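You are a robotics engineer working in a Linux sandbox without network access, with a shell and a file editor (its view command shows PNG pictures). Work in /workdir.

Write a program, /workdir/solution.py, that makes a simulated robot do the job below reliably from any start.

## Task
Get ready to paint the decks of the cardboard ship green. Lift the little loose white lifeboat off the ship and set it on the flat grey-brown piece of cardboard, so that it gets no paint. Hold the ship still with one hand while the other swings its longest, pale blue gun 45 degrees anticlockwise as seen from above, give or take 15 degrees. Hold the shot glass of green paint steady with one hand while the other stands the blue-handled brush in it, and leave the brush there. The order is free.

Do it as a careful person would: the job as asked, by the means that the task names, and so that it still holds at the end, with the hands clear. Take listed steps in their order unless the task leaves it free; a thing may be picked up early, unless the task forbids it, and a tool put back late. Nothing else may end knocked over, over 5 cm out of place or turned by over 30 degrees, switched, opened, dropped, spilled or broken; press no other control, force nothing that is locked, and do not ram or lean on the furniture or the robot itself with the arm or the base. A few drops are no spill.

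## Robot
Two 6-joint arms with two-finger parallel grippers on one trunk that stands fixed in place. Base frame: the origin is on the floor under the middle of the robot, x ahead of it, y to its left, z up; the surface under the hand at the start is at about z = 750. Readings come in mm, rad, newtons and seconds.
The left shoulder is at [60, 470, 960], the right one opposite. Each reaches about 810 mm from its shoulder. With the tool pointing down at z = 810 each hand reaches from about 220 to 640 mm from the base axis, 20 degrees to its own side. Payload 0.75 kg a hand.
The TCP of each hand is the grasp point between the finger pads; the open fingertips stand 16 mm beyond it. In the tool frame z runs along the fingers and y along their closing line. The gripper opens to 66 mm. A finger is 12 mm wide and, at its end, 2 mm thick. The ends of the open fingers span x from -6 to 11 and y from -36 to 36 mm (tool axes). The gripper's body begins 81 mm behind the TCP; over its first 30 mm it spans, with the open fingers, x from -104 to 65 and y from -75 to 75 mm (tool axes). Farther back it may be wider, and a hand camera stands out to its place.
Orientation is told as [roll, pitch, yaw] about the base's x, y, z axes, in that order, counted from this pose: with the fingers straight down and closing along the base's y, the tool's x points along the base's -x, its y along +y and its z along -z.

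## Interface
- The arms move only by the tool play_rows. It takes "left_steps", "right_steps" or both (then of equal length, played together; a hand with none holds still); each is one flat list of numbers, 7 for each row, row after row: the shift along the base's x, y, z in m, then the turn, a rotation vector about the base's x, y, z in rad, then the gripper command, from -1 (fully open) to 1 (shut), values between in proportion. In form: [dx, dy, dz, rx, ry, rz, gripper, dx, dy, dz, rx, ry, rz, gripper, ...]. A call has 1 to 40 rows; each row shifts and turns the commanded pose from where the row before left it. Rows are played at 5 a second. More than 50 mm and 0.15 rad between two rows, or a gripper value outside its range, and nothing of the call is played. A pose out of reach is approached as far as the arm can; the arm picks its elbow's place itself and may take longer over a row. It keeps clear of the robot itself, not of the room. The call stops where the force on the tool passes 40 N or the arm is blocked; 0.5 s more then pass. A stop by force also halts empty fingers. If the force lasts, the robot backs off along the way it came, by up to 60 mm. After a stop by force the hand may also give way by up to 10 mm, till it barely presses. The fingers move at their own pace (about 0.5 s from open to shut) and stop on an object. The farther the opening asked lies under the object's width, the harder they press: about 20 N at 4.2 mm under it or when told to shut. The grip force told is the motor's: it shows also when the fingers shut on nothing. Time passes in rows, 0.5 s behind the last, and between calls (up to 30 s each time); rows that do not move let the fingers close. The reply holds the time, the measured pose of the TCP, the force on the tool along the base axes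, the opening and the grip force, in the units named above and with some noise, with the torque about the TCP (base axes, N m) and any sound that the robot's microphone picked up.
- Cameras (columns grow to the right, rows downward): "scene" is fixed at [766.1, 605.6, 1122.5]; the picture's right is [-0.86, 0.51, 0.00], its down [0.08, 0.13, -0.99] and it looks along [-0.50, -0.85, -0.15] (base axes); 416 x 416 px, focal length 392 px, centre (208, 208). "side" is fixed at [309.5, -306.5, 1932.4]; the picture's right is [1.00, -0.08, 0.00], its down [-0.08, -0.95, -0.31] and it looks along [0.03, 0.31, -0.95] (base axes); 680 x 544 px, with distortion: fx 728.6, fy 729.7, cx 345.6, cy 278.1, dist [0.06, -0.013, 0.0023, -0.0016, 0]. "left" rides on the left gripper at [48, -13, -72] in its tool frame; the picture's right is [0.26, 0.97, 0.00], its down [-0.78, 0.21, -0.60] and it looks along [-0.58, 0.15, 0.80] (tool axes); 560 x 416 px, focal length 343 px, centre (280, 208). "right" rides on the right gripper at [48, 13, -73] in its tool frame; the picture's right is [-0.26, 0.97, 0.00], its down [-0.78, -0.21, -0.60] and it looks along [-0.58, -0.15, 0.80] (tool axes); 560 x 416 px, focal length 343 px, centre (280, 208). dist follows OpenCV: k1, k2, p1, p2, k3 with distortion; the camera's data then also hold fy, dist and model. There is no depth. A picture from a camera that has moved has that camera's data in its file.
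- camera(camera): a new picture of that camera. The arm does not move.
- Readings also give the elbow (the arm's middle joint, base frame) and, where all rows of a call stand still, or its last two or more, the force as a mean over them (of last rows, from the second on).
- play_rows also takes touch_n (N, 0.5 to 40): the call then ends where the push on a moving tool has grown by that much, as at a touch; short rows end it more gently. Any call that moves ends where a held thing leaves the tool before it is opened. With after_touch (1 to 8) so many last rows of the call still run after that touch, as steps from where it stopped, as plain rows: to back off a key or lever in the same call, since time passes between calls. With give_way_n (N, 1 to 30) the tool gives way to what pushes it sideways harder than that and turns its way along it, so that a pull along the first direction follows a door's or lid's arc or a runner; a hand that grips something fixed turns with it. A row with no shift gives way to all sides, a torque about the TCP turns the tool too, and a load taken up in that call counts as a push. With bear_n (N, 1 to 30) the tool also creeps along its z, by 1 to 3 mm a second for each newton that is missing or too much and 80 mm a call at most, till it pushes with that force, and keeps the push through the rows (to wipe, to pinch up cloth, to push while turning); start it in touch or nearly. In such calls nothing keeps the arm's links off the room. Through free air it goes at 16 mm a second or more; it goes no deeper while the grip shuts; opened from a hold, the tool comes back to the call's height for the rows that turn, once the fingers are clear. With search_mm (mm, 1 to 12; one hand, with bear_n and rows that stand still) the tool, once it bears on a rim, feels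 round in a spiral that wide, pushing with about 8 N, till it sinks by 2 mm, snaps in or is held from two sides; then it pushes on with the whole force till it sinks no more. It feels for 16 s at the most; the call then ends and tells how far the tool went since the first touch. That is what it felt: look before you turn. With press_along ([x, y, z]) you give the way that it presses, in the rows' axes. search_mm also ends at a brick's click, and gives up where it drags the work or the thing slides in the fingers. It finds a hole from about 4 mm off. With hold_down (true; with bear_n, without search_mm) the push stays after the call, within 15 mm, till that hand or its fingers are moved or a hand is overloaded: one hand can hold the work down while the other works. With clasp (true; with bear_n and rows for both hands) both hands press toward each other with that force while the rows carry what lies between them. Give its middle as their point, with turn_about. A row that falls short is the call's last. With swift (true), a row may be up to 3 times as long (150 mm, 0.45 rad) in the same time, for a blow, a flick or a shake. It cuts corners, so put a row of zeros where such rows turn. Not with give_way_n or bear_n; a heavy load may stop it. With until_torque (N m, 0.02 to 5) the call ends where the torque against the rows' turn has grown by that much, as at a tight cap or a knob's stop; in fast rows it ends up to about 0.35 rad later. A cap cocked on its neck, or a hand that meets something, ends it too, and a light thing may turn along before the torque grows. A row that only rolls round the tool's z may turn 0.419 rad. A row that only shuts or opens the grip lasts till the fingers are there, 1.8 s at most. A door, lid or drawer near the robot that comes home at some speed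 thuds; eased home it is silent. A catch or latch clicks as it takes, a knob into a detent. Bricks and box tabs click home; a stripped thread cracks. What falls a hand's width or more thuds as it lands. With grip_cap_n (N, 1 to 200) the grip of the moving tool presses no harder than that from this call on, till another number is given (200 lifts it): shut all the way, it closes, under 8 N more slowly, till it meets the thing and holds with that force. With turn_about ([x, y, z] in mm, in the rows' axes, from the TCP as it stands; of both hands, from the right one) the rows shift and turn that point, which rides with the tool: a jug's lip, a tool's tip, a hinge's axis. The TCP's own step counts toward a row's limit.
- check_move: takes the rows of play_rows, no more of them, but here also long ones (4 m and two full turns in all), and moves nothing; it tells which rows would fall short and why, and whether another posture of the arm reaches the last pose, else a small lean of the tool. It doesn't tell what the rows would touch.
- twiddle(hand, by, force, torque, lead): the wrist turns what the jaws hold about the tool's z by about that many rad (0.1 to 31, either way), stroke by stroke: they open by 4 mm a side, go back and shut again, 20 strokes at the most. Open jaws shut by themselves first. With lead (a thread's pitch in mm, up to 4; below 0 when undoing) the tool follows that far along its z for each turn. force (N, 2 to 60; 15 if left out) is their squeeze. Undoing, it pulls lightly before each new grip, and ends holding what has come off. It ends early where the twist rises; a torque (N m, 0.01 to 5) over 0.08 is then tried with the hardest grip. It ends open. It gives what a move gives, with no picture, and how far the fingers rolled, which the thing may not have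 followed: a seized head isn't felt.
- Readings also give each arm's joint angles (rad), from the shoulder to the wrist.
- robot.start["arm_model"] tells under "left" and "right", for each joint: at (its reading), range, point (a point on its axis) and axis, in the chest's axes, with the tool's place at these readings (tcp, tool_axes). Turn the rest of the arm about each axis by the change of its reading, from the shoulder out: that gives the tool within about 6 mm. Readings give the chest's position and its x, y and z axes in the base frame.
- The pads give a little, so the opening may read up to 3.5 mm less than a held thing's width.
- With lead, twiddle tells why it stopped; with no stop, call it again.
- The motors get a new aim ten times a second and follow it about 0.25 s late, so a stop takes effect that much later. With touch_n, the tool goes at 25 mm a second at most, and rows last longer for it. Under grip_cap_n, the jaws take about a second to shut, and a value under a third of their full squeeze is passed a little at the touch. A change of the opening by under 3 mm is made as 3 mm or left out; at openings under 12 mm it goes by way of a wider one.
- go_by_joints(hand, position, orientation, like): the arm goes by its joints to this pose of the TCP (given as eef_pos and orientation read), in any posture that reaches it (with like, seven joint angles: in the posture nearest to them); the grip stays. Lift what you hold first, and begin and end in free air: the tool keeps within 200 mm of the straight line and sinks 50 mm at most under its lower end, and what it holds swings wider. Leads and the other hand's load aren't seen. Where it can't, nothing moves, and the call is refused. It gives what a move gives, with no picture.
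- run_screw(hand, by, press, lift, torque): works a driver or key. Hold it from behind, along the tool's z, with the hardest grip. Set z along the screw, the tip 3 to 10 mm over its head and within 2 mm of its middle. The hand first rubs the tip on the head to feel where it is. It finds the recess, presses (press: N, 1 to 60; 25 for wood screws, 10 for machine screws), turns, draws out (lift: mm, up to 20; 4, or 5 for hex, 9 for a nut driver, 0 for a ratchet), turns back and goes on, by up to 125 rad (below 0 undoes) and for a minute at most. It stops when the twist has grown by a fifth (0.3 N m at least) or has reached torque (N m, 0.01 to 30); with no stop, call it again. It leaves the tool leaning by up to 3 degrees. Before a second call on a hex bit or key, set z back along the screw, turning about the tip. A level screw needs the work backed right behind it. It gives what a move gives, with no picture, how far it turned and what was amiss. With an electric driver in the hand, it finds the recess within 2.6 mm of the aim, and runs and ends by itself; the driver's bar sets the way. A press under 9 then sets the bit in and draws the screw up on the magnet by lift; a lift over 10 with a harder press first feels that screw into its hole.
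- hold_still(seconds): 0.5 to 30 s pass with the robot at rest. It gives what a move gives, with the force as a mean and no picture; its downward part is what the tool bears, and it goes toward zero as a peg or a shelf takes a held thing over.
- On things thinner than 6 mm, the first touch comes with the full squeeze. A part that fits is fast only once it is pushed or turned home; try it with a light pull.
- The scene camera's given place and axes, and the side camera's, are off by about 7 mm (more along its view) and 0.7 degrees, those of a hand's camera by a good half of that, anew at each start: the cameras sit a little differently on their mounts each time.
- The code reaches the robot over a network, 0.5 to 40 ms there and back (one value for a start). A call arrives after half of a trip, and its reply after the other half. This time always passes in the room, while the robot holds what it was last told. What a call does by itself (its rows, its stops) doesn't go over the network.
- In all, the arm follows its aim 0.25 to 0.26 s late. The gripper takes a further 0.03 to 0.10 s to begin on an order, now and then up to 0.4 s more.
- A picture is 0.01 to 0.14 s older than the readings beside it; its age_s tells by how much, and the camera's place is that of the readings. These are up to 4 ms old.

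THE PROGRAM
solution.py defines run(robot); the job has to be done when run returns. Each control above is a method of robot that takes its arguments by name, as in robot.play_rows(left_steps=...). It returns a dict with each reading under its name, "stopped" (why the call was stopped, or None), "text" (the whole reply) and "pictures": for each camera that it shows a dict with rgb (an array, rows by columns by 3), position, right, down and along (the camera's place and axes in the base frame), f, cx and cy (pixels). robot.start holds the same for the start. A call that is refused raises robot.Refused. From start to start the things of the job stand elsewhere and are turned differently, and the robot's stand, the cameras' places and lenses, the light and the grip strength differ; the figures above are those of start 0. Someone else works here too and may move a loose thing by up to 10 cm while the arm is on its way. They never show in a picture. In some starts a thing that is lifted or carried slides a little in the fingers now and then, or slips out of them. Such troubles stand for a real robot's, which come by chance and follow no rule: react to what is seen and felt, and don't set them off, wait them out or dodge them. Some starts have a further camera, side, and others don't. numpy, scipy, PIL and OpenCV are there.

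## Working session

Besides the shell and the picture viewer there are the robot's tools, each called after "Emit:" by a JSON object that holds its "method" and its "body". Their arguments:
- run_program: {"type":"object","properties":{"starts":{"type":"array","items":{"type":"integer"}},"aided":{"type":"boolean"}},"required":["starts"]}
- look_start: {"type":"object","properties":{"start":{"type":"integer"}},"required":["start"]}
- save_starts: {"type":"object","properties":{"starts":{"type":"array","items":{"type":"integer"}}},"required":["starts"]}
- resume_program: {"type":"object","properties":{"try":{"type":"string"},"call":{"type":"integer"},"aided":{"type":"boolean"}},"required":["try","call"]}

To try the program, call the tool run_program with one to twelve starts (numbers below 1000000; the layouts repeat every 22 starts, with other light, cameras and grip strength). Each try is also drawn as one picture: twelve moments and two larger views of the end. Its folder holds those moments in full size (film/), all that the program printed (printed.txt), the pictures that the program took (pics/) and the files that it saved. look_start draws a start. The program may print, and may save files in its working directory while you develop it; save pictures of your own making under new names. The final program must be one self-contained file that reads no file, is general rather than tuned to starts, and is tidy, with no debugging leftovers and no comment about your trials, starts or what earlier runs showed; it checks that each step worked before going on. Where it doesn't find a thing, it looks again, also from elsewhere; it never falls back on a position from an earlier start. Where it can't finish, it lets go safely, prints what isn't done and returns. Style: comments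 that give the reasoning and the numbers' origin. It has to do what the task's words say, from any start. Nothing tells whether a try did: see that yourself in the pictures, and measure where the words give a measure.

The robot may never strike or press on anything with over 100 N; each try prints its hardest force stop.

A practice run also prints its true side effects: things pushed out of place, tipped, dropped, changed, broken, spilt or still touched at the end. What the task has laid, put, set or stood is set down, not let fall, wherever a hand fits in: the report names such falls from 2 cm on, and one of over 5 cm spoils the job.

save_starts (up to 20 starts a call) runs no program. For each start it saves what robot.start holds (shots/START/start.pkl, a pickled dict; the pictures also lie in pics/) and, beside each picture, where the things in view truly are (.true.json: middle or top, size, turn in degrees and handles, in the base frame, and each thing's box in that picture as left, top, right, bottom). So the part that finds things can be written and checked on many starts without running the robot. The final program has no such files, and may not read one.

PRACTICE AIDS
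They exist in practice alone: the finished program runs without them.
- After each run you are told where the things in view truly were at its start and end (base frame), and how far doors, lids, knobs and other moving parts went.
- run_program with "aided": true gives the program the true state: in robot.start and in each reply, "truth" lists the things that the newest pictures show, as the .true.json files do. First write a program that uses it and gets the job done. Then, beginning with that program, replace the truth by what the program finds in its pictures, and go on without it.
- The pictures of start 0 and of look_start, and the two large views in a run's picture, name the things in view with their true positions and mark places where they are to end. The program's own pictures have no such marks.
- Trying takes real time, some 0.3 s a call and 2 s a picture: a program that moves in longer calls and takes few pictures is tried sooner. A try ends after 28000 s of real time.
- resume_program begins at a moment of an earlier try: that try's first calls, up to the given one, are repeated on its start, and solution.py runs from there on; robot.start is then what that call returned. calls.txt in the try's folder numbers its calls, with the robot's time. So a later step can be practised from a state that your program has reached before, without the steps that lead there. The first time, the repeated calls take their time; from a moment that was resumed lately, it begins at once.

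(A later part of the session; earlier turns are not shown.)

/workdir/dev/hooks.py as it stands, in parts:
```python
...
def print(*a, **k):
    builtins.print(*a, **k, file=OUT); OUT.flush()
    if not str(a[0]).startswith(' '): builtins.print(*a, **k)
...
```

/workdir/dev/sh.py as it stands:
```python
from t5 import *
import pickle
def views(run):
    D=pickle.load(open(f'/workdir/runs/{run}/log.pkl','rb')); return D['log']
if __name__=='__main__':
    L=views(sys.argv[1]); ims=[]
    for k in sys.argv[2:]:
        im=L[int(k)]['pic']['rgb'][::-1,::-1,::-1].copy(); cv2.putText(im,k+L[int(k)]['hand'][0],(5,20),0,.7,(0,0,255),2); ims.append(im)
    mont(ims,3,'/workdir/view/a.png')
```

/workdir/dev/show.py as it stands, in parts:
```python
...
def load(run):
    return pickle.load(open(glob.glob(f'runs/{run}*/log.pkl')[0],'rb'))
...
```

```bash
cd /workdir; for s in 9 17 14; do echo == $s; grep -v -E 'gun|brush|glass' runs/015_start$s/dev.txt | cut -c1-140; done
cat > dev/tr.py <<'E'
import pickle,sys
D=pickle.load(open(f'/workdir/runs/{sys.argv[1]}/log.pkl','rb')); name=[n for n in ('lifeboat','flat paint brush','shot glass of paint','cardboard test panel','cardboard ship') if sys.argv[2] in n][0]
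lo,hi=(int(a) for a in sys.argv[3:5]) if len(sys.argv)>3 else (0,999)
last=None
for k,t in enumerate(D['trace']):
    b=t['truth'].get(name)
    key=b and (b['centre'],b.get('yaw'),b.get('tilt'))
    if lo<=t['n']<=hi and (key and key!=last or t['stopped'] or t['sound']): print(k,t['n'],round(t['t']),t['hand'][0],t['gap'],key,b and b.get('foot_top_z'),(t['stopped'] or '')[:70],t['sound'] or '')
    last=key or last
E
for s in 9 17 14; do echo == $s; python dev/tr.py 015_start$s lifeboat; done
```

```text
== 9
 12:ship f0.74 d[-0.3 -0.3] -0
 12:lifeboat f0.53 d[-1.7  0. ] 5
 13:ship f0.67 d[-0.5  1.3] 0
 13:lifeboat f0.51 d[-0.7  0.5] 3
 approach right [-1.2 -0.1 -1.5] bias [0.5 0.  0.4]
 hold lifeboat 15.1
 14:panel s0.36 s0.29 d[13.8 17. ] -45
 15:panel s0.31 s0.26 d[-3.7  7.8] 0
 hold lifeboat 15.1
 approach right [-0.2  0.3  0.4] bias [ 0. -0.  0.]
 16:lifeboat f0.82 d[-1.4  2.5] 131
 16:panel s0.68 s0.32 d[  7.1 -28.7] 40
Trouble: the lifeboat is not seen to lie within the cardboard's edges
 17:lifeboat f0.81 d[0.  0.2] 0
 17:panel s0.67 s0.67 d[-0.5  2.2] 0
 18:lifeboat f0.44 d[2.  0.3] 0
 approach right [-0.5 -0.2  0.2] bias [ 0. -0.  0.]
 hold lifeboat 15.1
 19:panel s0.36 s0.31 d[14.5 20. ] -40
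 20:panel s0.27 s0.18 d[7.  4.9] 160
 hold lifeboat 15.1
 approach right [-0.7 -1.1 -1.1] bias [ 0. -0.  0.]
 21:lifeboat f0.82 d[0.5 0.7] 132
 21:panel s0.65 s0.28 d[-5.2 29.5] -120
Trouble: the lifeboat is not seen to lie within the cardboard's edges
 22:lifeboat f0.81 d[-0.  -0.1] -1
 22:panel s0.65 s0.65 d[ 1.4 -0.1] 0
 23:lifeboat f0.32 s0.90 f0.35 d[2.7 0. ] 2
 approach right [-0.7  0.6  1. ] bias [ 0. -0.  0.]
 hold lifeboat 15.1
 24:panel s0.37 s0.30 d[12.2 18.1] -40
 25:panel s0.28 s0.20 d[ 4.9 44.8] 105
 26:panel s0.21 s-0.00 NONE
 hold lifeboat 15.1
 approach right [-0.8 -0.  -1.1] bias [ 0.5  0.  -0.7]
 27:lifeboat f0.77 d[-0.9  0.2] 137
 27:panel s0.44 s0.06 d[-67.8  25. ] -65
Trouble: the lifeboat is not seen to lie within the cardboard's edges
 28:lifeboat f0.50 d[-6.6  0.1] -180
 28:panel s0.45 s0.46 d[ 1.4 -0.1] 0
 29:lifeboat f0.30 s0.79 f0.30 NONE
 30:lifeboat f0.50 d[0.1 0.2] 1
 31:lifeboat f0.00 s0.76 f0.25 NONE
 32:lifeboat f0.49 d[-0.2 -0.2] -1
 33:lifeboat f0.00 s0.76 f0.25 NONE
 34:lifeboat f0.49 d[0. 0.] 0
 35:lifeboat f0.33 s0.81 f0.32 NONE
 36:lifeboat f0.53 d[ 0.2 -0. ] 0
 37:lifeboat f0.00 s0.82 f0.25 NONE
 38:lifeboat f0.52 d[0.3 0.3] 0
Trouble: the lifeboat is never where it was seen before
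 39:ship f0.67 d[-3.5  1. ] -1
 40:ship f0.44 d[ 2.8 -0. ] 0
 approach right [-0.1  1.  -1.2] bias [-0. -0.  0.]
 hold ship 22.3
 approach left [ 0.3 -0.8  0. ] bias [-0.4 -0.3 -0.3]
 approach right [-0.6 -0.4 -0.7] bias [0.6 0.2 0.7]
 approach left [-0.1 -0.1 -0.9] bias [-0.1 -0.2 -0. ]
 in hand [ 1.1 -0.   0. ] 0.35
 approach right [-0.3 -0.4 -1.7] bias [ 0. -0.  0.]
 approach right [ 0.7 -0.1 -0.5] bias [ 0. -0.  0.]
Not done: the lifeboat is not on the cardboard.
== 17
 12:ship f0.68 d[-0.2 -0.5] -0
 12:lifeboat f0.53 d[-1.4 -0.5] 6
 13:ship f0.66 d[ 0.3 -0.5] 0
 13:lifeboat f0.64 d[ 27.9 -10.7] 1
 14:ship f0.54 d[-1. -1.] -0
 14:lifeboat f0.64 d[-0.3 -0.6] -0
 approach right [-0.5 -0.  -0.2] bias [-0.4 -0.3 -0.1]
 hold lifeboat 15.0
Trouble: the right arm was stopped (stopped in row 6 (right hand): the held thing left the tool; the commanded pose is now the measured one)
 15:ship f0.65 d[1.8 1.3] 1
 15:lifeboat f0.41 d[12.4  4.3] -86
 16:ship f0.45 d[ 0.5 -0.8] -0
 16:lifeboat f0.25 f0.00 s0.75 f-0.36 NONE
 17:ship f0.68 d[-0.8  0.2] -0
 17:lifeboat f0.32 f0.00 s0.68 f-0.43 NONE
 18:ship f0.63 d[0.5 0.2] 0
 18:lifeboat f0.46 d[ 0.8 -0.6] 2
 19:ship f0.46 d[ 1.  -0.2] -0
 19:lifeboat f0.32 f0.00 s0.75 f-0.51 NONE
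 20:ship f0.67 d[-1.3 -0. ] -0
 20:lifeboat f0.30 f0.00 s0.74 f-0.39 NONE
 21:ship f0.62 d[0.5 0.2] 0
 21:lifeboat f0.39 d[ 1.5 -0.1] 0
 22:ship f0.47 d[ 1.  -0.2] 0
 22:lifeboat f0.29 f0.00 s0.74 f-0.45 NONE
 23:ship f0.68 d[-1.5 -0. ] -0
 23:lifeboat f0.32 f0.00 s0.69 f-0.39 NONE
 24:ship f0.61 d[ 0.8 -0. ] 0
 24:lifeboat f0.36 d[-1.4  0.1] -0
 25:ship f0.46 d[-0.5 -0.3] 0
 25:lifeboat f0.24 f0.00 s0.73 f-0.49 NONE
 26:ship f0.68 d[-0.3  0.5] -0
 26:lifeboat f0.31 f0.00 s0.68 f-0.40 NONE
 27:ship f0.65 d[0.7 0. ] 0
 27:lifeboat f0.36 d[-0.3 -0.1] -1
 28:ship f0.44 d[-0.7 -0.5] -0
 28:lifeboat f0.17 f0.00 s0.71 f-0.44 NONE
 29:ship f0.65 d[0.  0.2] 0
 29:lifeboat f0.30 f0.00 s0.76 f-0.50 NONE
 30:ship f0.64 d[0.7 0.2] 0
 30:lifeboat f0.40 d[0.  0.1] 1
Trouble: the lifeboat is never where it was seen before
 31:ship f0.72 d[-0.5 -0. ] -0
 31:lifeboat f0.33 f0.00 s0.67 f-0.40 NONE
 32:ship f0.63 d[0.5 0. ] 0
 32:lifeboat f0.41 d[ 0.5 -0.2] -1
 33:ship f0.45 d[-0.2 -1. ] -0
 33:lifeboat f0.29 f0.00 s0.72 f-0.59 NONE
 34:ship f0.66 d[-0.   0.7] 0
 34:lifeboat f0.31 f0.00 s0.65 f-0.30 NONE
 35:ship f0.60 d[0.5 2. ] 1
 35:lifeboat f0.45 d[-0.3 -0. ] -0
 36:ship f0.48 d[-2.3 -2.7] -1
 36:lifeboat f0.29 f0.00 s0.74 f-0.40 NONE
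 37:ship f0.68 d[-0.7  2. ] 1
 37:lifeboat f0.31 f0.00 s0.79 f-0.49 NONE
 38:ship f0.62 d[ 2.8 -0.8] 0
 38:lifeboat f0.39 d[ 0.4 -0.3] 0
 39:ship f0.48 d[ 0.8 -0. ] 0
 39:lifeboat f0.21 f0.00 s0.73 f-0.47 NONE
 40:ship f0.68 d[-1.5  0.3] -0
 40:lifeboat f0.31 f0.00 s0.73 f-0.44 NONE
 41:ship f0.62 d[ 1.  -0.2] 0
 41:lifeboat f0.32 f0.00 s0.75 f-0.53 NONE
 41:ship f0.64 d[-0.3 -0.3] -0
 41:lifeboat f0.27 f0.00 s0.54 f-0.63 NONE
 42:ship f0.63 d[-0.2  0.5] 0
 42:lifeboat f0.30 f0.00 s0.72 f-0.29 NONE
 42:ship f0.63 d[-0.  -0.2] -0
 42:lifeboat f0.10 f0.00 s0.75 f-0.53 NONE
 48:lifeboat f0.10 f0.09 s0.45 f-0.61 NONE
Trouble: the lifeboat is not to be seen
 49:ship f0.75 d[-0.2 -0.2] -0
 49:lifeboat f0.28 f0.00 s0.82 f-0.42 NONE
 50:ship f0.62 d[0.5 0.3] 0
 50:lifeboat f0.36 d[-0.7  0.4] 0
 51:ship f0.45 d[-2.  -0.8] -0
 51:lifeboat f0.33 f0.00 s0.75 f-0.52 NONE
 52:ship f0.68 d[1.2 0.3] 0
 52:lifeboat f0.33 f0.00 s0.68 f-0.43 NONE
 53:ship f0.61 d[0.5 0.5] 0
 53:lifeboat f0.36 d[ 0.7 -0.3] 1
 54:ship f0.46 d[-1.  -0.8] -0
 54:lifeboat f0.22 f0.00 s0.73 f-0.53 NONE
 55:ship f0.67 d[0.5 0.7] 0
 55:lifeboat f0.32 f0.00 s0.71 f-0.42 NONE
 56:ship f0.61 d[0.7 0. ] 0
 56:lifeboat f0.34 d[-0.3  0.3] -1
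 57:ship f0.48 d[ 0.  -0.8] -0
 57:lifeboat f0.24 f0.00 s0.72 f-0.50 NONE
 58:ship f0.70 d[-0.7  1. ] 0
 58:lifeboat f0.32 f0.00 s0.70 f-0.44 NONE
 59:ship f0.61 d[ 0.8 -0. ] 0
 59:lifeboat f0.38 d[-0.3 -0.1] 1
 60:ship f0.47 d[1.3 0.2] 0
 60:lifeboat f0.32 f0.00 s0.73 f-0.53 NONE
 61:ship f0.70 d[-1.5 -0.5] -0
 61:lifeboat f0.31 f0.00 s0.68 f-0.60 NONE
 62:ship f0.61 d[0.5 0. ] 0
 62:lifeboat f0.36 d[-0.2 -0.1] 0
 63:ship f0.46 d[ 0.5 -0.3] -0
 63:lifeboat f0.32 f0.00 s0.72 f-0.52 NONE
 64:ship f0.70 d[-1.2  0.2] 0
 64:lifeboat f0.31 f0.00 s0.72 f-0.39 NONE
 65:ship f0.62 d[0.5 0.3] 0
 65:lifeboat f0.39 d[-0.1 -0. ] -2
Trouble: the lifeboat is never where it was seen before
 66:ship f0.64 d[0.2 0.3] -0
 67:ship f0.56 d[ 0.8 -0. ] 1
 approach right [0.5 0.3 0. ] bias [ 0. -0.  0.]
 hold ship 22.8
 approach left [-0.1  1.   0.3] bias [-0.   0.2 -0.2]
 approach right [0.5 2.  1. ] bias [-0.1  0.3  0.3]
 approach left [ 0.2 -0.3 -0.2] bias [-0.2 -0.3  0.2]
 in hand [-1.5 -0.5  0. ] 0.45
 approach right [-0.5 -1.3 -4.3] bias [-0.1 -0.1  0.4]
 approach right [-2.  -3.9 -3.5] bias [-0.1 -0.1  0.4]
Not done: the lifeboat is not on the cardboard.
== 14
 12:ship f0.71 d[-1.7 -0.2] 0
 12:lifeboat f0.51 d[-1.7 -0.6] 7
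 13:ship f0.66 d[2.7 1. ] 0
 13:lifeboat f0.50 d[0.8 1.7] -1
 approach right [-0.2  0.1  0.6] bias [1.1 0.1 0.5]
 hold lifeboat 15.2
 14:panel s0.48 s0.48 d[-0.8  7.2] 0
 hold lifeboat 15.2
 approach right [ 0.3 -0.4  0.3] bias [0. 0. 0.]
 15:ship f0.59 d[ 3.2 -3.5] -1
 15:lifeboat f0.49 d[242.1  40.9] 107
Trouble: the lifeboat is not seen to lie within the cardboard's edges
 16:ship f0.70 d[-5.   1.8] 0
 16:lifeboat f0.29 f0.00 s0.62 f0.22 NONE
 17:ship f0.67 d[2. 1.] 1
 17:lifeboat f0.23 f0.00 s0.62 f0.19 NONE
 17:ship f0.68 d[-2.7 -0.5] -0
 17:lifeboat f0.25 f0.00 s0.58 f-0.72 NONE
 18:ship f0.70 d[-1.   1.8] 0
 18:lifeboat f0.28 f0.00 s0.62 f0.26 NONE
 18:ship f0.66 d[ 1.  -0.2] 0
 18:lifeboat f0.13 f0.00 s0.51 f-0.64 NONE
 24:panel s0.23 s0.22 d[ 0.1 -5.1] 0
 25:ship f0.64 d[-0.2  0. ] 0
 26:ship f0.40 s0.32 f0.09 NONE
 27:ship f0.64 d[ 0.8 -0.2] -0
 28:ship f0.37 s0.33 f0.11 NONE
 29:ship f0.65 d[-0.5 -0. ] -0
 30:ship f0.41 s0.33 f0.12 NONE
 31:ship f0.64 d[ 0.8 -0. ] 0
 32:ship f0.42 s0.32 f0.10 NONE
 33:ship f0.63 d[-1. -0.] 0
 34:ship f0.42 d[1.5 2.5] 1
 approach right [-0.5 -0.3  0. ] bias [ 0. -0.  0.]
 hold ship 22.8
 approach left [-0.   0.2  0.2] bias [ 0.7 -0.2  0.4]
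 approach right [-0.5 -0.4  0.5] bias [ 0.7 -0.2 -0. ]
 approach left [ 1.   0.5 -0.1] bias [ 0.9  0.  -0. ]
 in hand [-5.1 -7.   0. ] 0.35
 approach right [-0.4  0.2 -0.5] bias [ 0.6  0.2 -0.3]
 approach right [0.5 0.2 1.3] bias [ 0.6  0.2 -0.3]
All three steps are done and checked.
== 9
0 0 0 r 65.9 ([570.0, -118.0, 806.0], -90.0, 1) [800.0, 811.0]  
60 14 114 r 15.1 ([568.0, -118.0, 806.0], -88.0, 2) [800.0, 811.0]  
61 14 116 r 15.1 ([568.0, -122.0, 821.0], -88.0, 2) [815.0, 827.0]  
62 14 118 r 15.1 ([479.0, -136.0, 825.0], -88.0, 2) [819.0, 831.0]  
63 14 120 r 15.1 ([478.0, -133.0, 778.0], -88.0, 2) [772.0, 784.0]  
64 14 122 r 15.1 ([410.0, -89.0, 778.0], -78.0, 2) [772.0, 784.0]  
65 14 124 r 15.1 ([340.0, -47.0, 777.0], -68.0, 2) [772.0, 783.0]  
66 14 125 r 15.1 ([282.0, -12.0, 775.0], -59.0, 2) [770.0, 781.0]  
67 14 127 r 15.1 ([227.0, 28.0, 777.0], -51.0, 2) [772.0, 783.0]  
68 14 128 r 15.1 ([227.0, 28.0, 778.0], -51.0, 2) [772.0, 783.0]  
69 15 129 r 15.1 ([227.0, 29.0, 778.0], -51.0, 2) [772.0, 783.0]  
70 15 130 r 15.1 ([220.0, 45.0, 776.0], -50.0, 2) [770.0, 782.0]  
72 16 133 r 15.1 ([221.0, 47.0, 771.0], -50.0, 2) [765.0, 777.0]  
73 16 134 r 15.1 ([221.0, 48.0, 763.0], -50.0, 2) [757.0, 769.0]  
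74 16 135 r 15.1 ([221.0, 47.0, 760.0], -50.0, 2) [754.0, 766.0]  
75 16 136 r 15.1 ([221.0, 47.0, 758.0], -49.0, 2) [752.0, 763.0]  
76 16 137 r 28.1 ([221.0, 48.0, 757.0], -49.0, 0) [752.0, 762.0]  
77 16 139 r 28.1 ([221.0, 47.0, 757.0], -49.0, 0) [752.0, 762.0]  
96 19 176 r 15.1 ([222.0, 48.0, 757.0], -48.0, 1) [752.0, 763.0]  
97 19 177 r 15.1 ([223.0, 47.0, 773.0], -48.0, 1) [768.0, 778.0]  
98 19 178 r 15.1 ([223.0, 46.0, 777.0], -48.0, 1) [771.0, 782.0]  
99 19 179 r 15.1 ([230.0, 32.0, 782.0], -49.0, 2) [776.0, 787.0]  
101 20 182 r 15.1 ([231.0, 31.0, 781.0], -49.0, 2) [776.0, 787.0]  
102 20 183 r 15.1 ([222.0, 51.0, 777.0], -48.0, 1) [771.0, 782.0]  
103 20 184 r 15.1 ([221.0, 52.0, 777.0], -48.0, 1) [772.0, 782.0]  
104 21 185 r 15.1 ([222.0, 52.0, 769.0], -48.0, 1) [764.0, 774.0]  
105 21 186 r 15.1 ([223.0, 54.0, 766.0], -48.0, 2) [761.0, 771.0]  
106 21 187 r 15.1 ([222.0, 53.0, 762.0], -48.0, 2) [757.0, 767.0]  
107 21 188 r 15.1 ([221.0, 51.0, 757.0], -48.0, 1) [752.0, 763.0]  
108 21 189 r 15.1 ([222.0, 52.0, 758.0], -48.0, 1) [752.0, 763.0]  
109 21 191 r 28.1 ([222.0, 52.0, 757.0], -48.0, 0) [752.0, 762.0]  
130 24 230 r 15.1 ([223.0, 53.0, 757.0], -47.0, 0) [752.0, 762.0]  
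131 24 231 r 15.1 ([226.0, 51.0, 773.0], -47.0, 0) [767.0, 778.0]  
132 24 232 r 15.1 ([225.0, 49.0, 778.0], -47.0, 0) [773.0, 783.0]  
133 24 233 r 15.1 ([231.0, 30.0, 783.0], -48.0, 0) [778.0, 788.0]  
135 25 236 r 15.1 ([232.0, 30.0, 781.0], -48.0, 1) [776.0, 786.0]  
136 25 237 r 15.1 ([223.0, 48.0, 779.0], -47.0, 1) [774.0, 784.0]  
138 26 239 r 15.1 ([222.0, 48.0, 780.0], -47.0, 1) [774.0, 785.0]  
139 26 240 r 15.1 ([220.0, 95.0, 780.0], -45.0, 0) [774.0, 785.0]  
141 27 243 r 15.1 ([220.0, 96.0, 772.0], -45.0, 0) [767.0, 777.0]  
142 27 244 r 15.1 ([221.0, 97.0, 769.0], -45.0, 0) [764.0, 774.0]  
143 27 245 r 15.1 ([220.0, 96.0, 765.0], -45.0, 0) [760.0, 770.0]  
144 27 246 r 15.1 ([219.0, 94.0, 760.0], -45.0, 0) [755.0, 765.0]  
145 27 247 r 28.1 ([219.0, 94.0, 757.0], -45.0, 6) [750.0, 764.0]  
== 17
0 0 0 r 66.0 ([570.0, -118.0, 806.0], -90.0, 1) [800.0, 811.0]  
52 13 102 r 66.0 ([581.0, -89.0, 805.0], -89.0, 2) [799.0, 811.0]  
63 15 120 r 15.0 ([580.0, -89.0, 805.0], -90.0, 3) [799.0, 811.0]  
64 15 123 r 0.0 ([580.0, -92.0, 806.0], -88.0, 72) [796.0, 816.0] stopped in row 6 (right hand): the held thing left the tool; the comma 
65 15 124 r 20.1 ([590.0, -93.0, 806.0], -89.0, 72) [796.0, 816.0]  
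282 69 529 l 26.1 ([590.0, -92.0, 806.0], -89.0, 72) [796.0, 816.0]  
== 14
0 0 0 r 66.0 ([520.0, -168.0, 806.0], -90.0, 1) [800.0, 811.0]  
58 14 112 r 28.0 ([520.0, -167.0, 806.0], -90.0, 1) [800.0, 811.0]  
59 14 115 r 15.2 ([520.0, -166.0, 806.0], -90.0, 2) [800.0, 811.0]  
60 14 117 r 15.2 ([519.0, -169.0, 818.0], -90.0, 2) [812.0, 823.0]  
61 14 119 r 15.2 ([434.0, -188.0, 824.0], -90.0, 2) [819.0, 830.0]  
62 14 121 r 15.2 ([431.0, -190.0, 780.0], -90.0, 2) [774.0, 786.0]  
63 14 122 r 15.2 ([355.0, -208.0, 780.0], -82.0, 2) [774.0, 786.0]  
64 14 124 r 15.2 ([293.0, -220.0, 779.0], -76.0, 2) [773.0, 785.0]  
66 15 127 r 15.2 ([291.0, -221.0, 770.0], -76.0, 2) [764.0, 776.0]  
67 15 128 r 15.2 ([289.0, -222.0, 763.0], -76.0, 2) [758.0, 769.0]  
68 15 129 r 15.2 ([293.0, -221.0, 761.0], -76.0, 2) [755.0, 767.0]  
69 15 130 r 15.2 ([293.0, -220.0, 759.0], -76.0, 2) [753.0, 764.0]  
70 15 132 r 28.0 ([293.0, -221.0, 757.0], -76.0, 0) [752.0, 762.0]  
```

```bash
cd /workdir/dev; python sh.py 015_start17 13 14 15 16 17 18; cp ../view/a.png ../view/b.png; python sh.py 015_start9 14 15 16 18 27 29; cp ../view/a.png ../view/c.png; python sh.py 015_start14 14 15 16 26 28 34; sed -n 58,72p ../runs/015_start17/calls.txt | cut -c1-260
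```

```text
58 93.5 s play_rows
59 95.2 s play_rows
60 96.2 s hold_still
61 96.2 s camera
62 98.5 s play_rows
63 100.0 s play_rows
64 101.9 s play_rows
65 102.9 s hold_still
66 102.9 s camera
67 105.2 s play_rows
68 106.3 s play_rows
69 108.4 s play_rows
70 109.4 s hold_still
71 109.4 s camera
72 111.7 s play_rows
```

View /workdir/view/b.png

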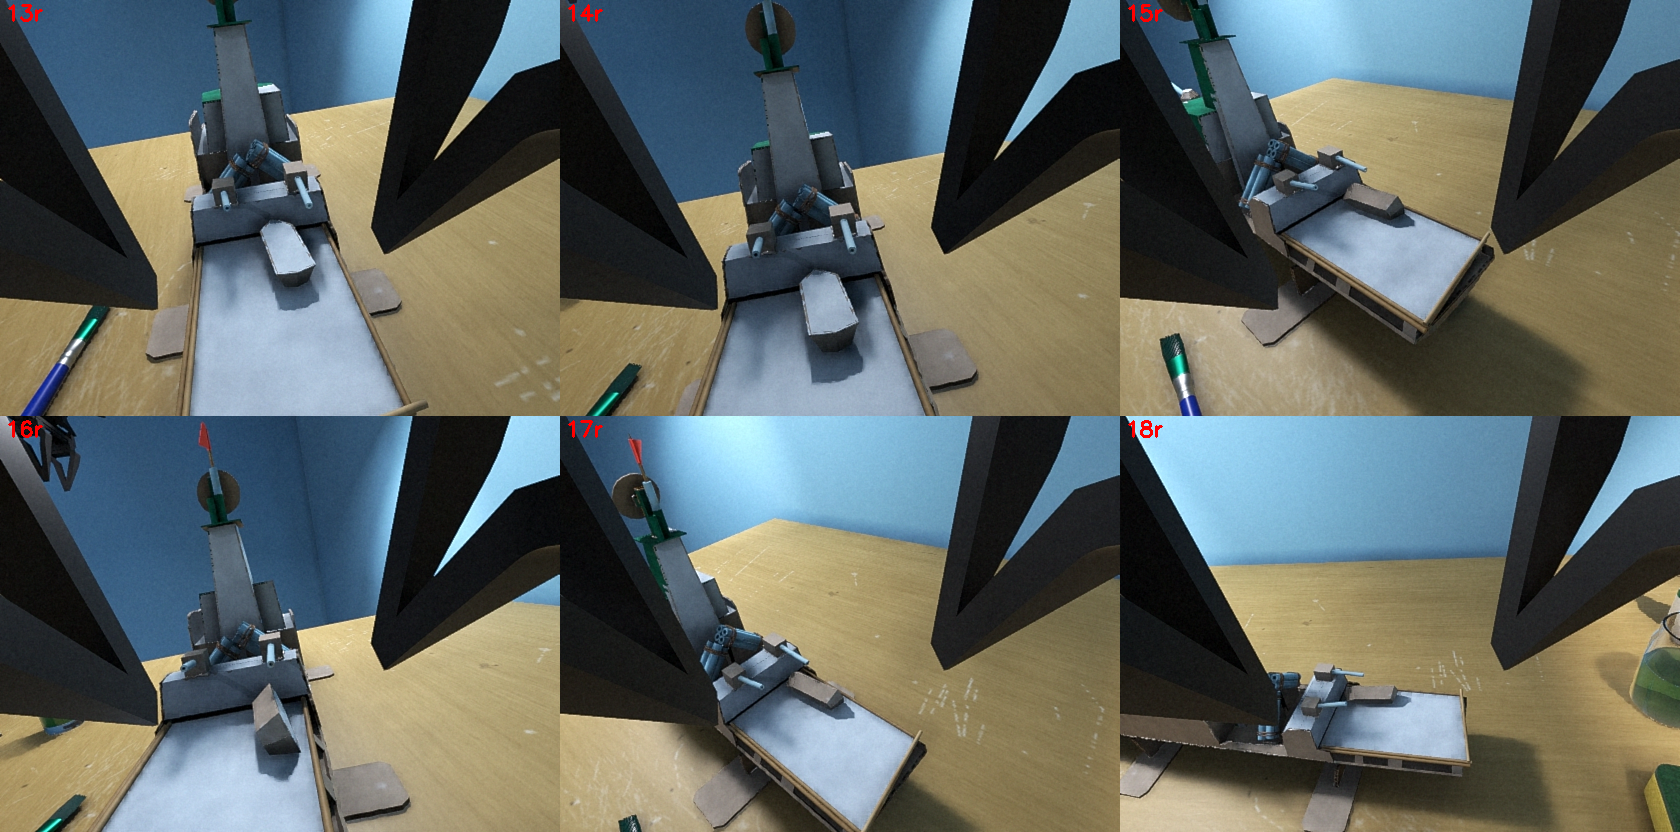

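View /workdir/view/c.png

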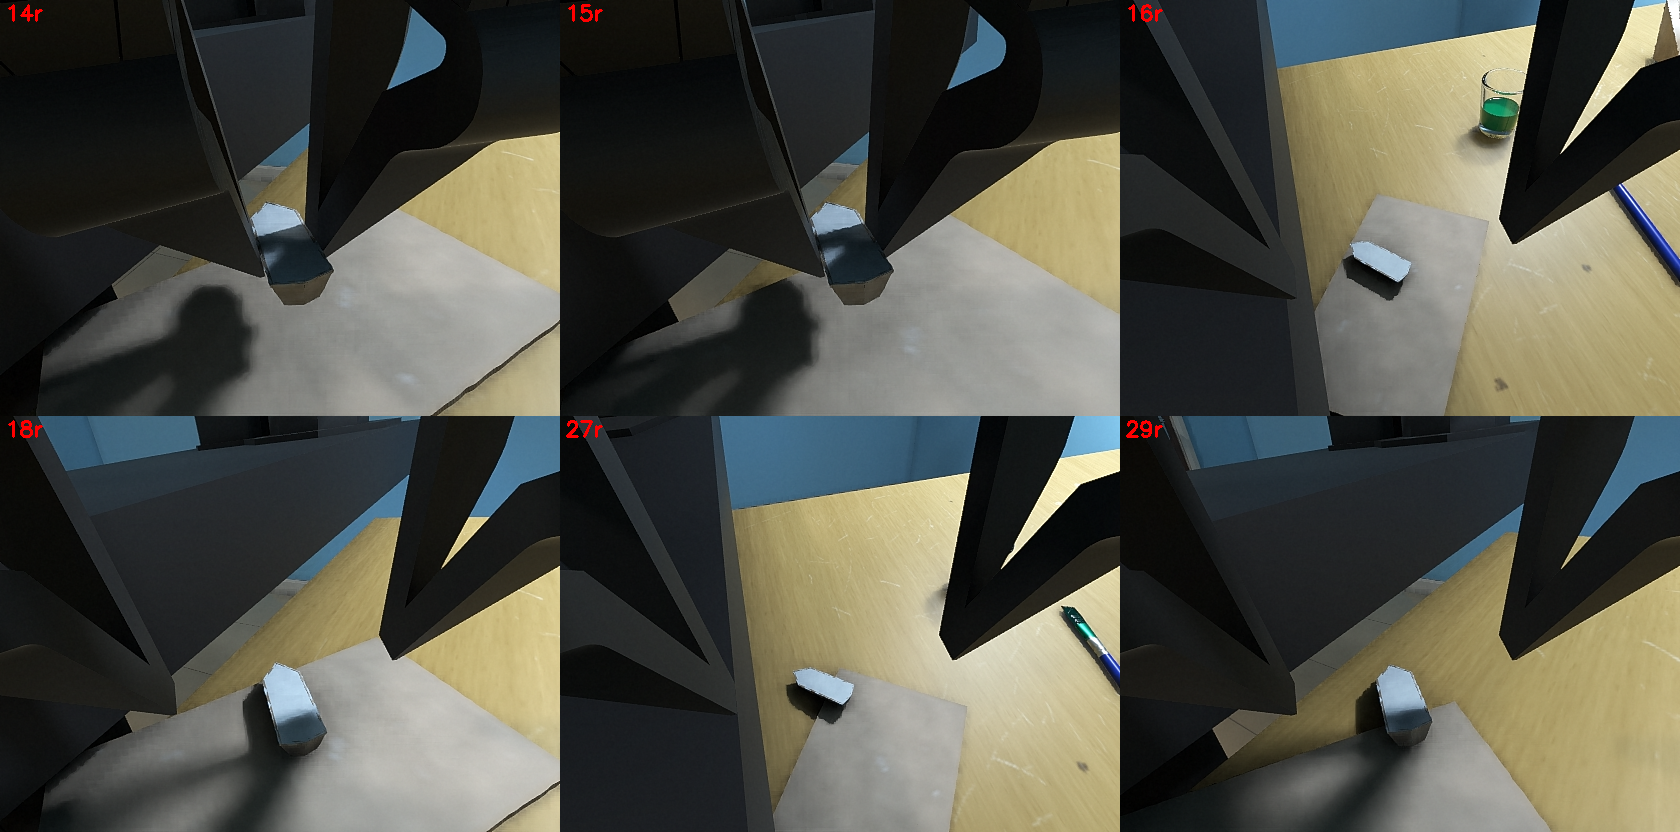

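View /workdir/view/a.png

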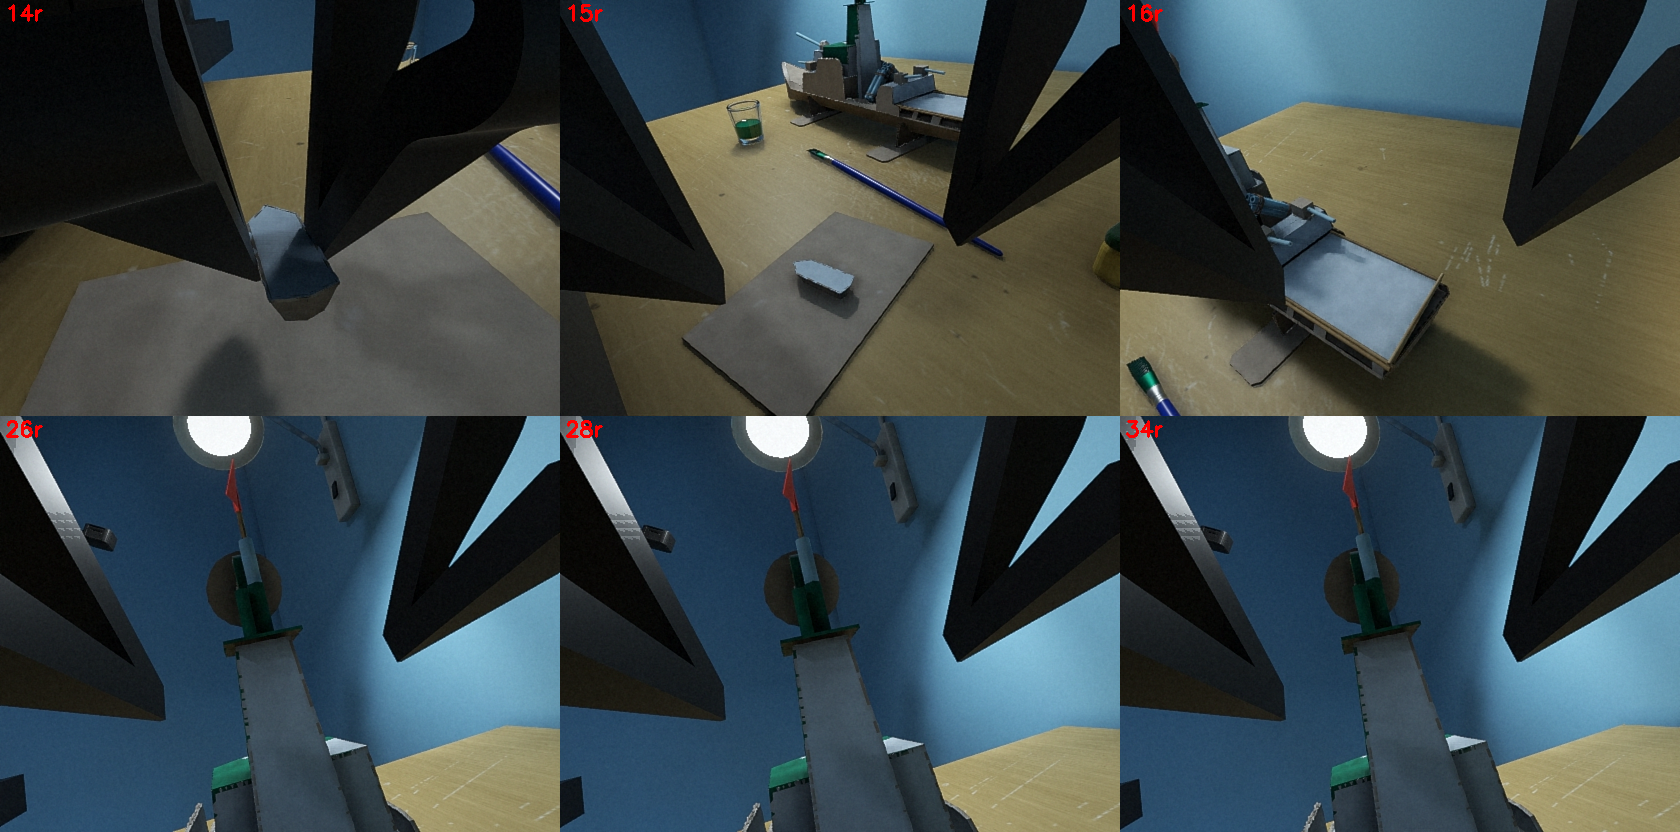

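```bash
cd /workdir; for s in 3 13; do echo == $s; cut -c1-120 runs/015_start$s/dev.txt | head -48; done; python dev/tr.py 015_start3 'glass'; python dev/tr.py 015_start3 'panel' | head -20;  python dev/tr.py 014_start7 lifeboat
```

```text
== 3
 12:ship f0.80 d[-2.8  2.2] 0
 12:lifeboat f0.57 d[-1.6  0.7] 4
 13:ship f0.71 d[ 2.3 -0.5] -1
 13:lifeboat f0.52 d[-0.5  2.3] 2
 approach right [-0.1  0.1  0.3] bias [1.  0.1 0.8]
 hold lifeboat 15.1
 14:panel s0.36 s0.37 d[1.  4.3] 0
 hold lifeboat 15.1
 approach right [0.9 1.3 1.3] bias [-0.  0.  0.]
 15:lifeboat f0.81 d[0.3 0.6] 132
 15:panel s0.81 s0.81 d[ 1.8 -4.1] 0
 16:ship f0.64 d[-0.5  0. ] -1
 17:ship f0.51 d[-5.2  2.2] 0
 approach right [-0.6 -0.1 -0.5] bias [0. 0. 0.]
 hold ship 22.6
 18:gun f0.36 s0.37 f0.18 f0.76 f0.76 d[-6.2  2.8] -2
 approach left [-0.6 -0.4 -4. ] bias [ 1.2 -0.5  0.4]
Trouble: the left arm was stopped (stopped in row 1 (left hand): the force on the tool passed its limit at 40 N (the rea
 19:ship f0.64 d[ 7.  -1.8] 0
 20:ship f0.48 d[0.8 1.8] 2
 approach right [ 1.2 -0.7 -0.5] bias [0. 0. 0.]
 hold ship 22.4
 21:gun f0.38 s0.38 f0.17 f0.38 f0.38 d[7.5 2.1] -4
 approach left [-0.9 -0.6 -0.2] bias [ 0.6 -0.3  0.2]
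 22:gun f0.57 f0.68 f0.68 d[-5.3 -2.6] -1
 23:brush s0.58 f0.65 f0.68 d[-0.7  2.7] 0
 24:brush s0.52 f0.61 f0.69 d[ 0.6 -0.4] 0
 approach right [-0.4 -0.5  0.2] bias [ 0.5 -0.6  0.4]
 hold brush 6.3
 hold brush 6.3
 27:glass s0.82 f0.73 d[1.2 3.8] 0
 approach left [ 0.3 -0.2  0.3] bias [0.7 0.1 0.3]
 hold glass 39.0
 in hand [3.4 0.5 0. ] 0.38
 approach right [-0.2 -0.3 -1.7] bias [ 0.6  0.1 -0.5]
 approach right [-0.3  0.5  3. ] bias [ 0.6  0.1 -0.5]
All three steps are done and checked.
== 13
 12:ship f0.66 d[-0. -1.] -0
 12:lifeboat f0.62 d[-1.2 -1.1] 7
 13:ship f0.61 d[0.7 1.3] 0
 13:lifeboat f0.34 d[-12.5  23. ] -1
 14:ship f0.62 d[-0.3  0. ] 0
 14:lifeboat f0.35 d[-19.2 -35.5] -5
 15:ship f0.52 d[0.8 1. ] 1
 15:lifeboat f0.41 d[-5.4 35.9] 5
 16:ship f0.64 d[-0.2 -0.8] -0
 16:lifeboat f0.36 d[  0.8 -36.2] -7
 17:ship f0.61 d[-0.5  0.2] 0
 17:lifeboat f0.39 d[-5.4 36.3] 6
Trouble: the lifeboat is never where it was seen before
 18:ship f0.59 d[-2.8  0.2] 1
 18:lifeboat f0.50 d[ 65.4 -17.6] 2
 19:ship f0.63 d[3. 0.] -1
 19:lifeboat f0.59 d[0.4 1.3] 1
 approach right [-0.5  0.   0.1] bias [ 0.3  0.1 -0. ]
 hold lifeboat 15.1
 20:panel s0.33 s0.28 d[8.3 2.3] 0
 hold lifeboat 14.6
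 approach right [0.3 1.1 1.6] bias [0. 0. 0.]
 21:lifeboat f0.77 d[-3.3  1.9] 128
 21:panel s0.77 s0.78 d[-6.1 -2. ] 0
 22:ship f0.65 d[0.5 0.5] -1
 23:ship f0.38 s0.33 f0.09 NONE
 24:ship f0.64 d[-0.3 -0.2] -0
 25:ship f0.35 s0.32 f0.08 NONE
 26:ship f0.64 d[0.7 0.3] 0
 27:ship f0.35 s0.32 f0.08 NONE
 28:ship f0.66 d[0.2 0. ] 0
 29:ship f0.35 s0.32 f0.07 NONE
 30:ship f0.63 d[-0.8  0.3] 0
 31:ship f0.34 s0.32 f0.06 NONE
 32:ship f0.63 d[ 0.  -0.3] -0
Trouble: the ship is never where it was seen before
 33:ship f0.66 d[-0.2 -0.2] 0
 34:ship f0.35 s0.32 f0.07 NONE
 35:ship f0.65 d[-0.2  0.7] 0
 36:ship f0.37 s0.32 f0.08 NONE
 37:ship f0.65 d[ 1.3 -0.5] -0
 38:ship f0.36 s0.33 f0.07 NONE
 39:ship f0.63 d[-0.3  0.5] 0
 40:ship f0.40 s0.33 f0.08 NONE
 41:ship f0.63 d[ 0.3 -0.3] 0
 42:ship f0.36 s0.32 f0.08 NONE
 43:ship f0.64 d[-0.7 -0.5] -0
Trouble: the ship is never where it was seen before
0 0 0 r 66.0 ([425.0, 103.0, 775.0], 3.0, 0) [750.0, 800.0]  
103 19 191 l 13.0 ([425.0, 103.0, 775.0], 3.0, 0) [750.0, 800.0] stopped in row 1 (left hand): the force on the tool passed its limit a 
178 28 325 l 39.0 ([427.0, 103.0, 775.0], 3.0, 0) [750.0, 801.0]  
179 28 328 r 6.3 ([427.0, 103.0, 776.0], 3.0, 0) [750.0, 801.0]  
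180 28 330 r 6.3 ([427.0, 102.0, 776.0], 3.0, 0) [751.0, 801.0]  
182 28 334 r 6.3 ([428.0, 102.0, 776.0], 3.0, 0) [751.0, 802.0]  
183 28 336 r 6.3 ([428.0, 102.0, 777.0], 3.0, 0) [751.0, 802.0]  
193 32 350 r 6.3 ([428.0, 102.0, 778.0], 3.0, 0) [752.0, 803.0]  
216 36 385 l 66.0 ([429.0, 102.0, 775.0], 3.0, 0) [750.0, 800.0]  
0 0 0 r 66.0 ([239.0, -58.0, 751.0], -139.0, 0) [750.0, 752.0]  
70 15 135 r 15.1 ([240.0, -57.0, 751.0], -139.0, 0) [750.0, 752.0]  
71 15 136 r 15.1 ([241.0, -57.0, 751.0], -139.0, 0) [750.0, 752.0]  
72 15 137 r 28.1 ([241.0, -56.0, 751.0], -139.0, 0) [750.0, 752.0]  
73 15 139 r 28.1 ([241.0, -57.0, 751.0], -139.0, 0) [750.0, 752.0]  
103 19 191 l 13.0 ([241.0, -57.0, 751.0], -139.0, 0) [750.0, 752.0] stopped in row 1 (left hand): the force on the tool passed its limit a 
0 0 0 r 65.9 ([520.0, -168.0, 806.0], -90.0, 1) [800.0, 811.0]  
58 14 114 r 15.1 ([522.0, -168.0, 806.0], -91.0, 1) [800.0, 811.0]  
59 14 116 r 15.1 ([522.0, -169.0, 819.0], -91.0, 1) [814.0, 825.0]  
60 14 118 r 15.1 ([444.0, -211.0, 826.0], -91.0, 1) [821.0, 832.0]  
61 14 120 r 15.1 ([442.0, -212.0, 780.0], -91.0, 1) [774.0, 785.0]  
62 14 122 r 14.7 ([363.0, -191.0, 780.0], -75.0, 16) [772.0, 788.0]  
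63 14 124 r 14.5 ([300.0, -174.0, 782.0], -61.0, 16) [775.0, 789.0]  
64 14 126 r 14.5 ([233.0, -159.0, 783.0], -47.0, 17) [776.0, 790.0]  
65 14 127 r 14.5 ([232.0, -159.0, 783.0], -47.0, 17) [776.0, 790.0]  
66 15 128 r 14.5 ([231.0, -158.0, 772.0], -47.0, 17) [765.0, 780.0]  
67 15 130 r 14.5 ([232.0, -159.0, 765.0], -47.0, 17) [758.0, 773.0]  
68 15 131 r 14.5 ([232.0, -159.0, 763.0], -47.0, 17) [756.0, 770.0]  
69 15 132 r 14.5 ([234.0, -157.0, 760.0], -47.0, 17) [753.0, 767.0]  
70 15 133 r 28.6 ([232.0, -158.0, 757.0], -47.0, 0) [752.0, 762.0]  
```

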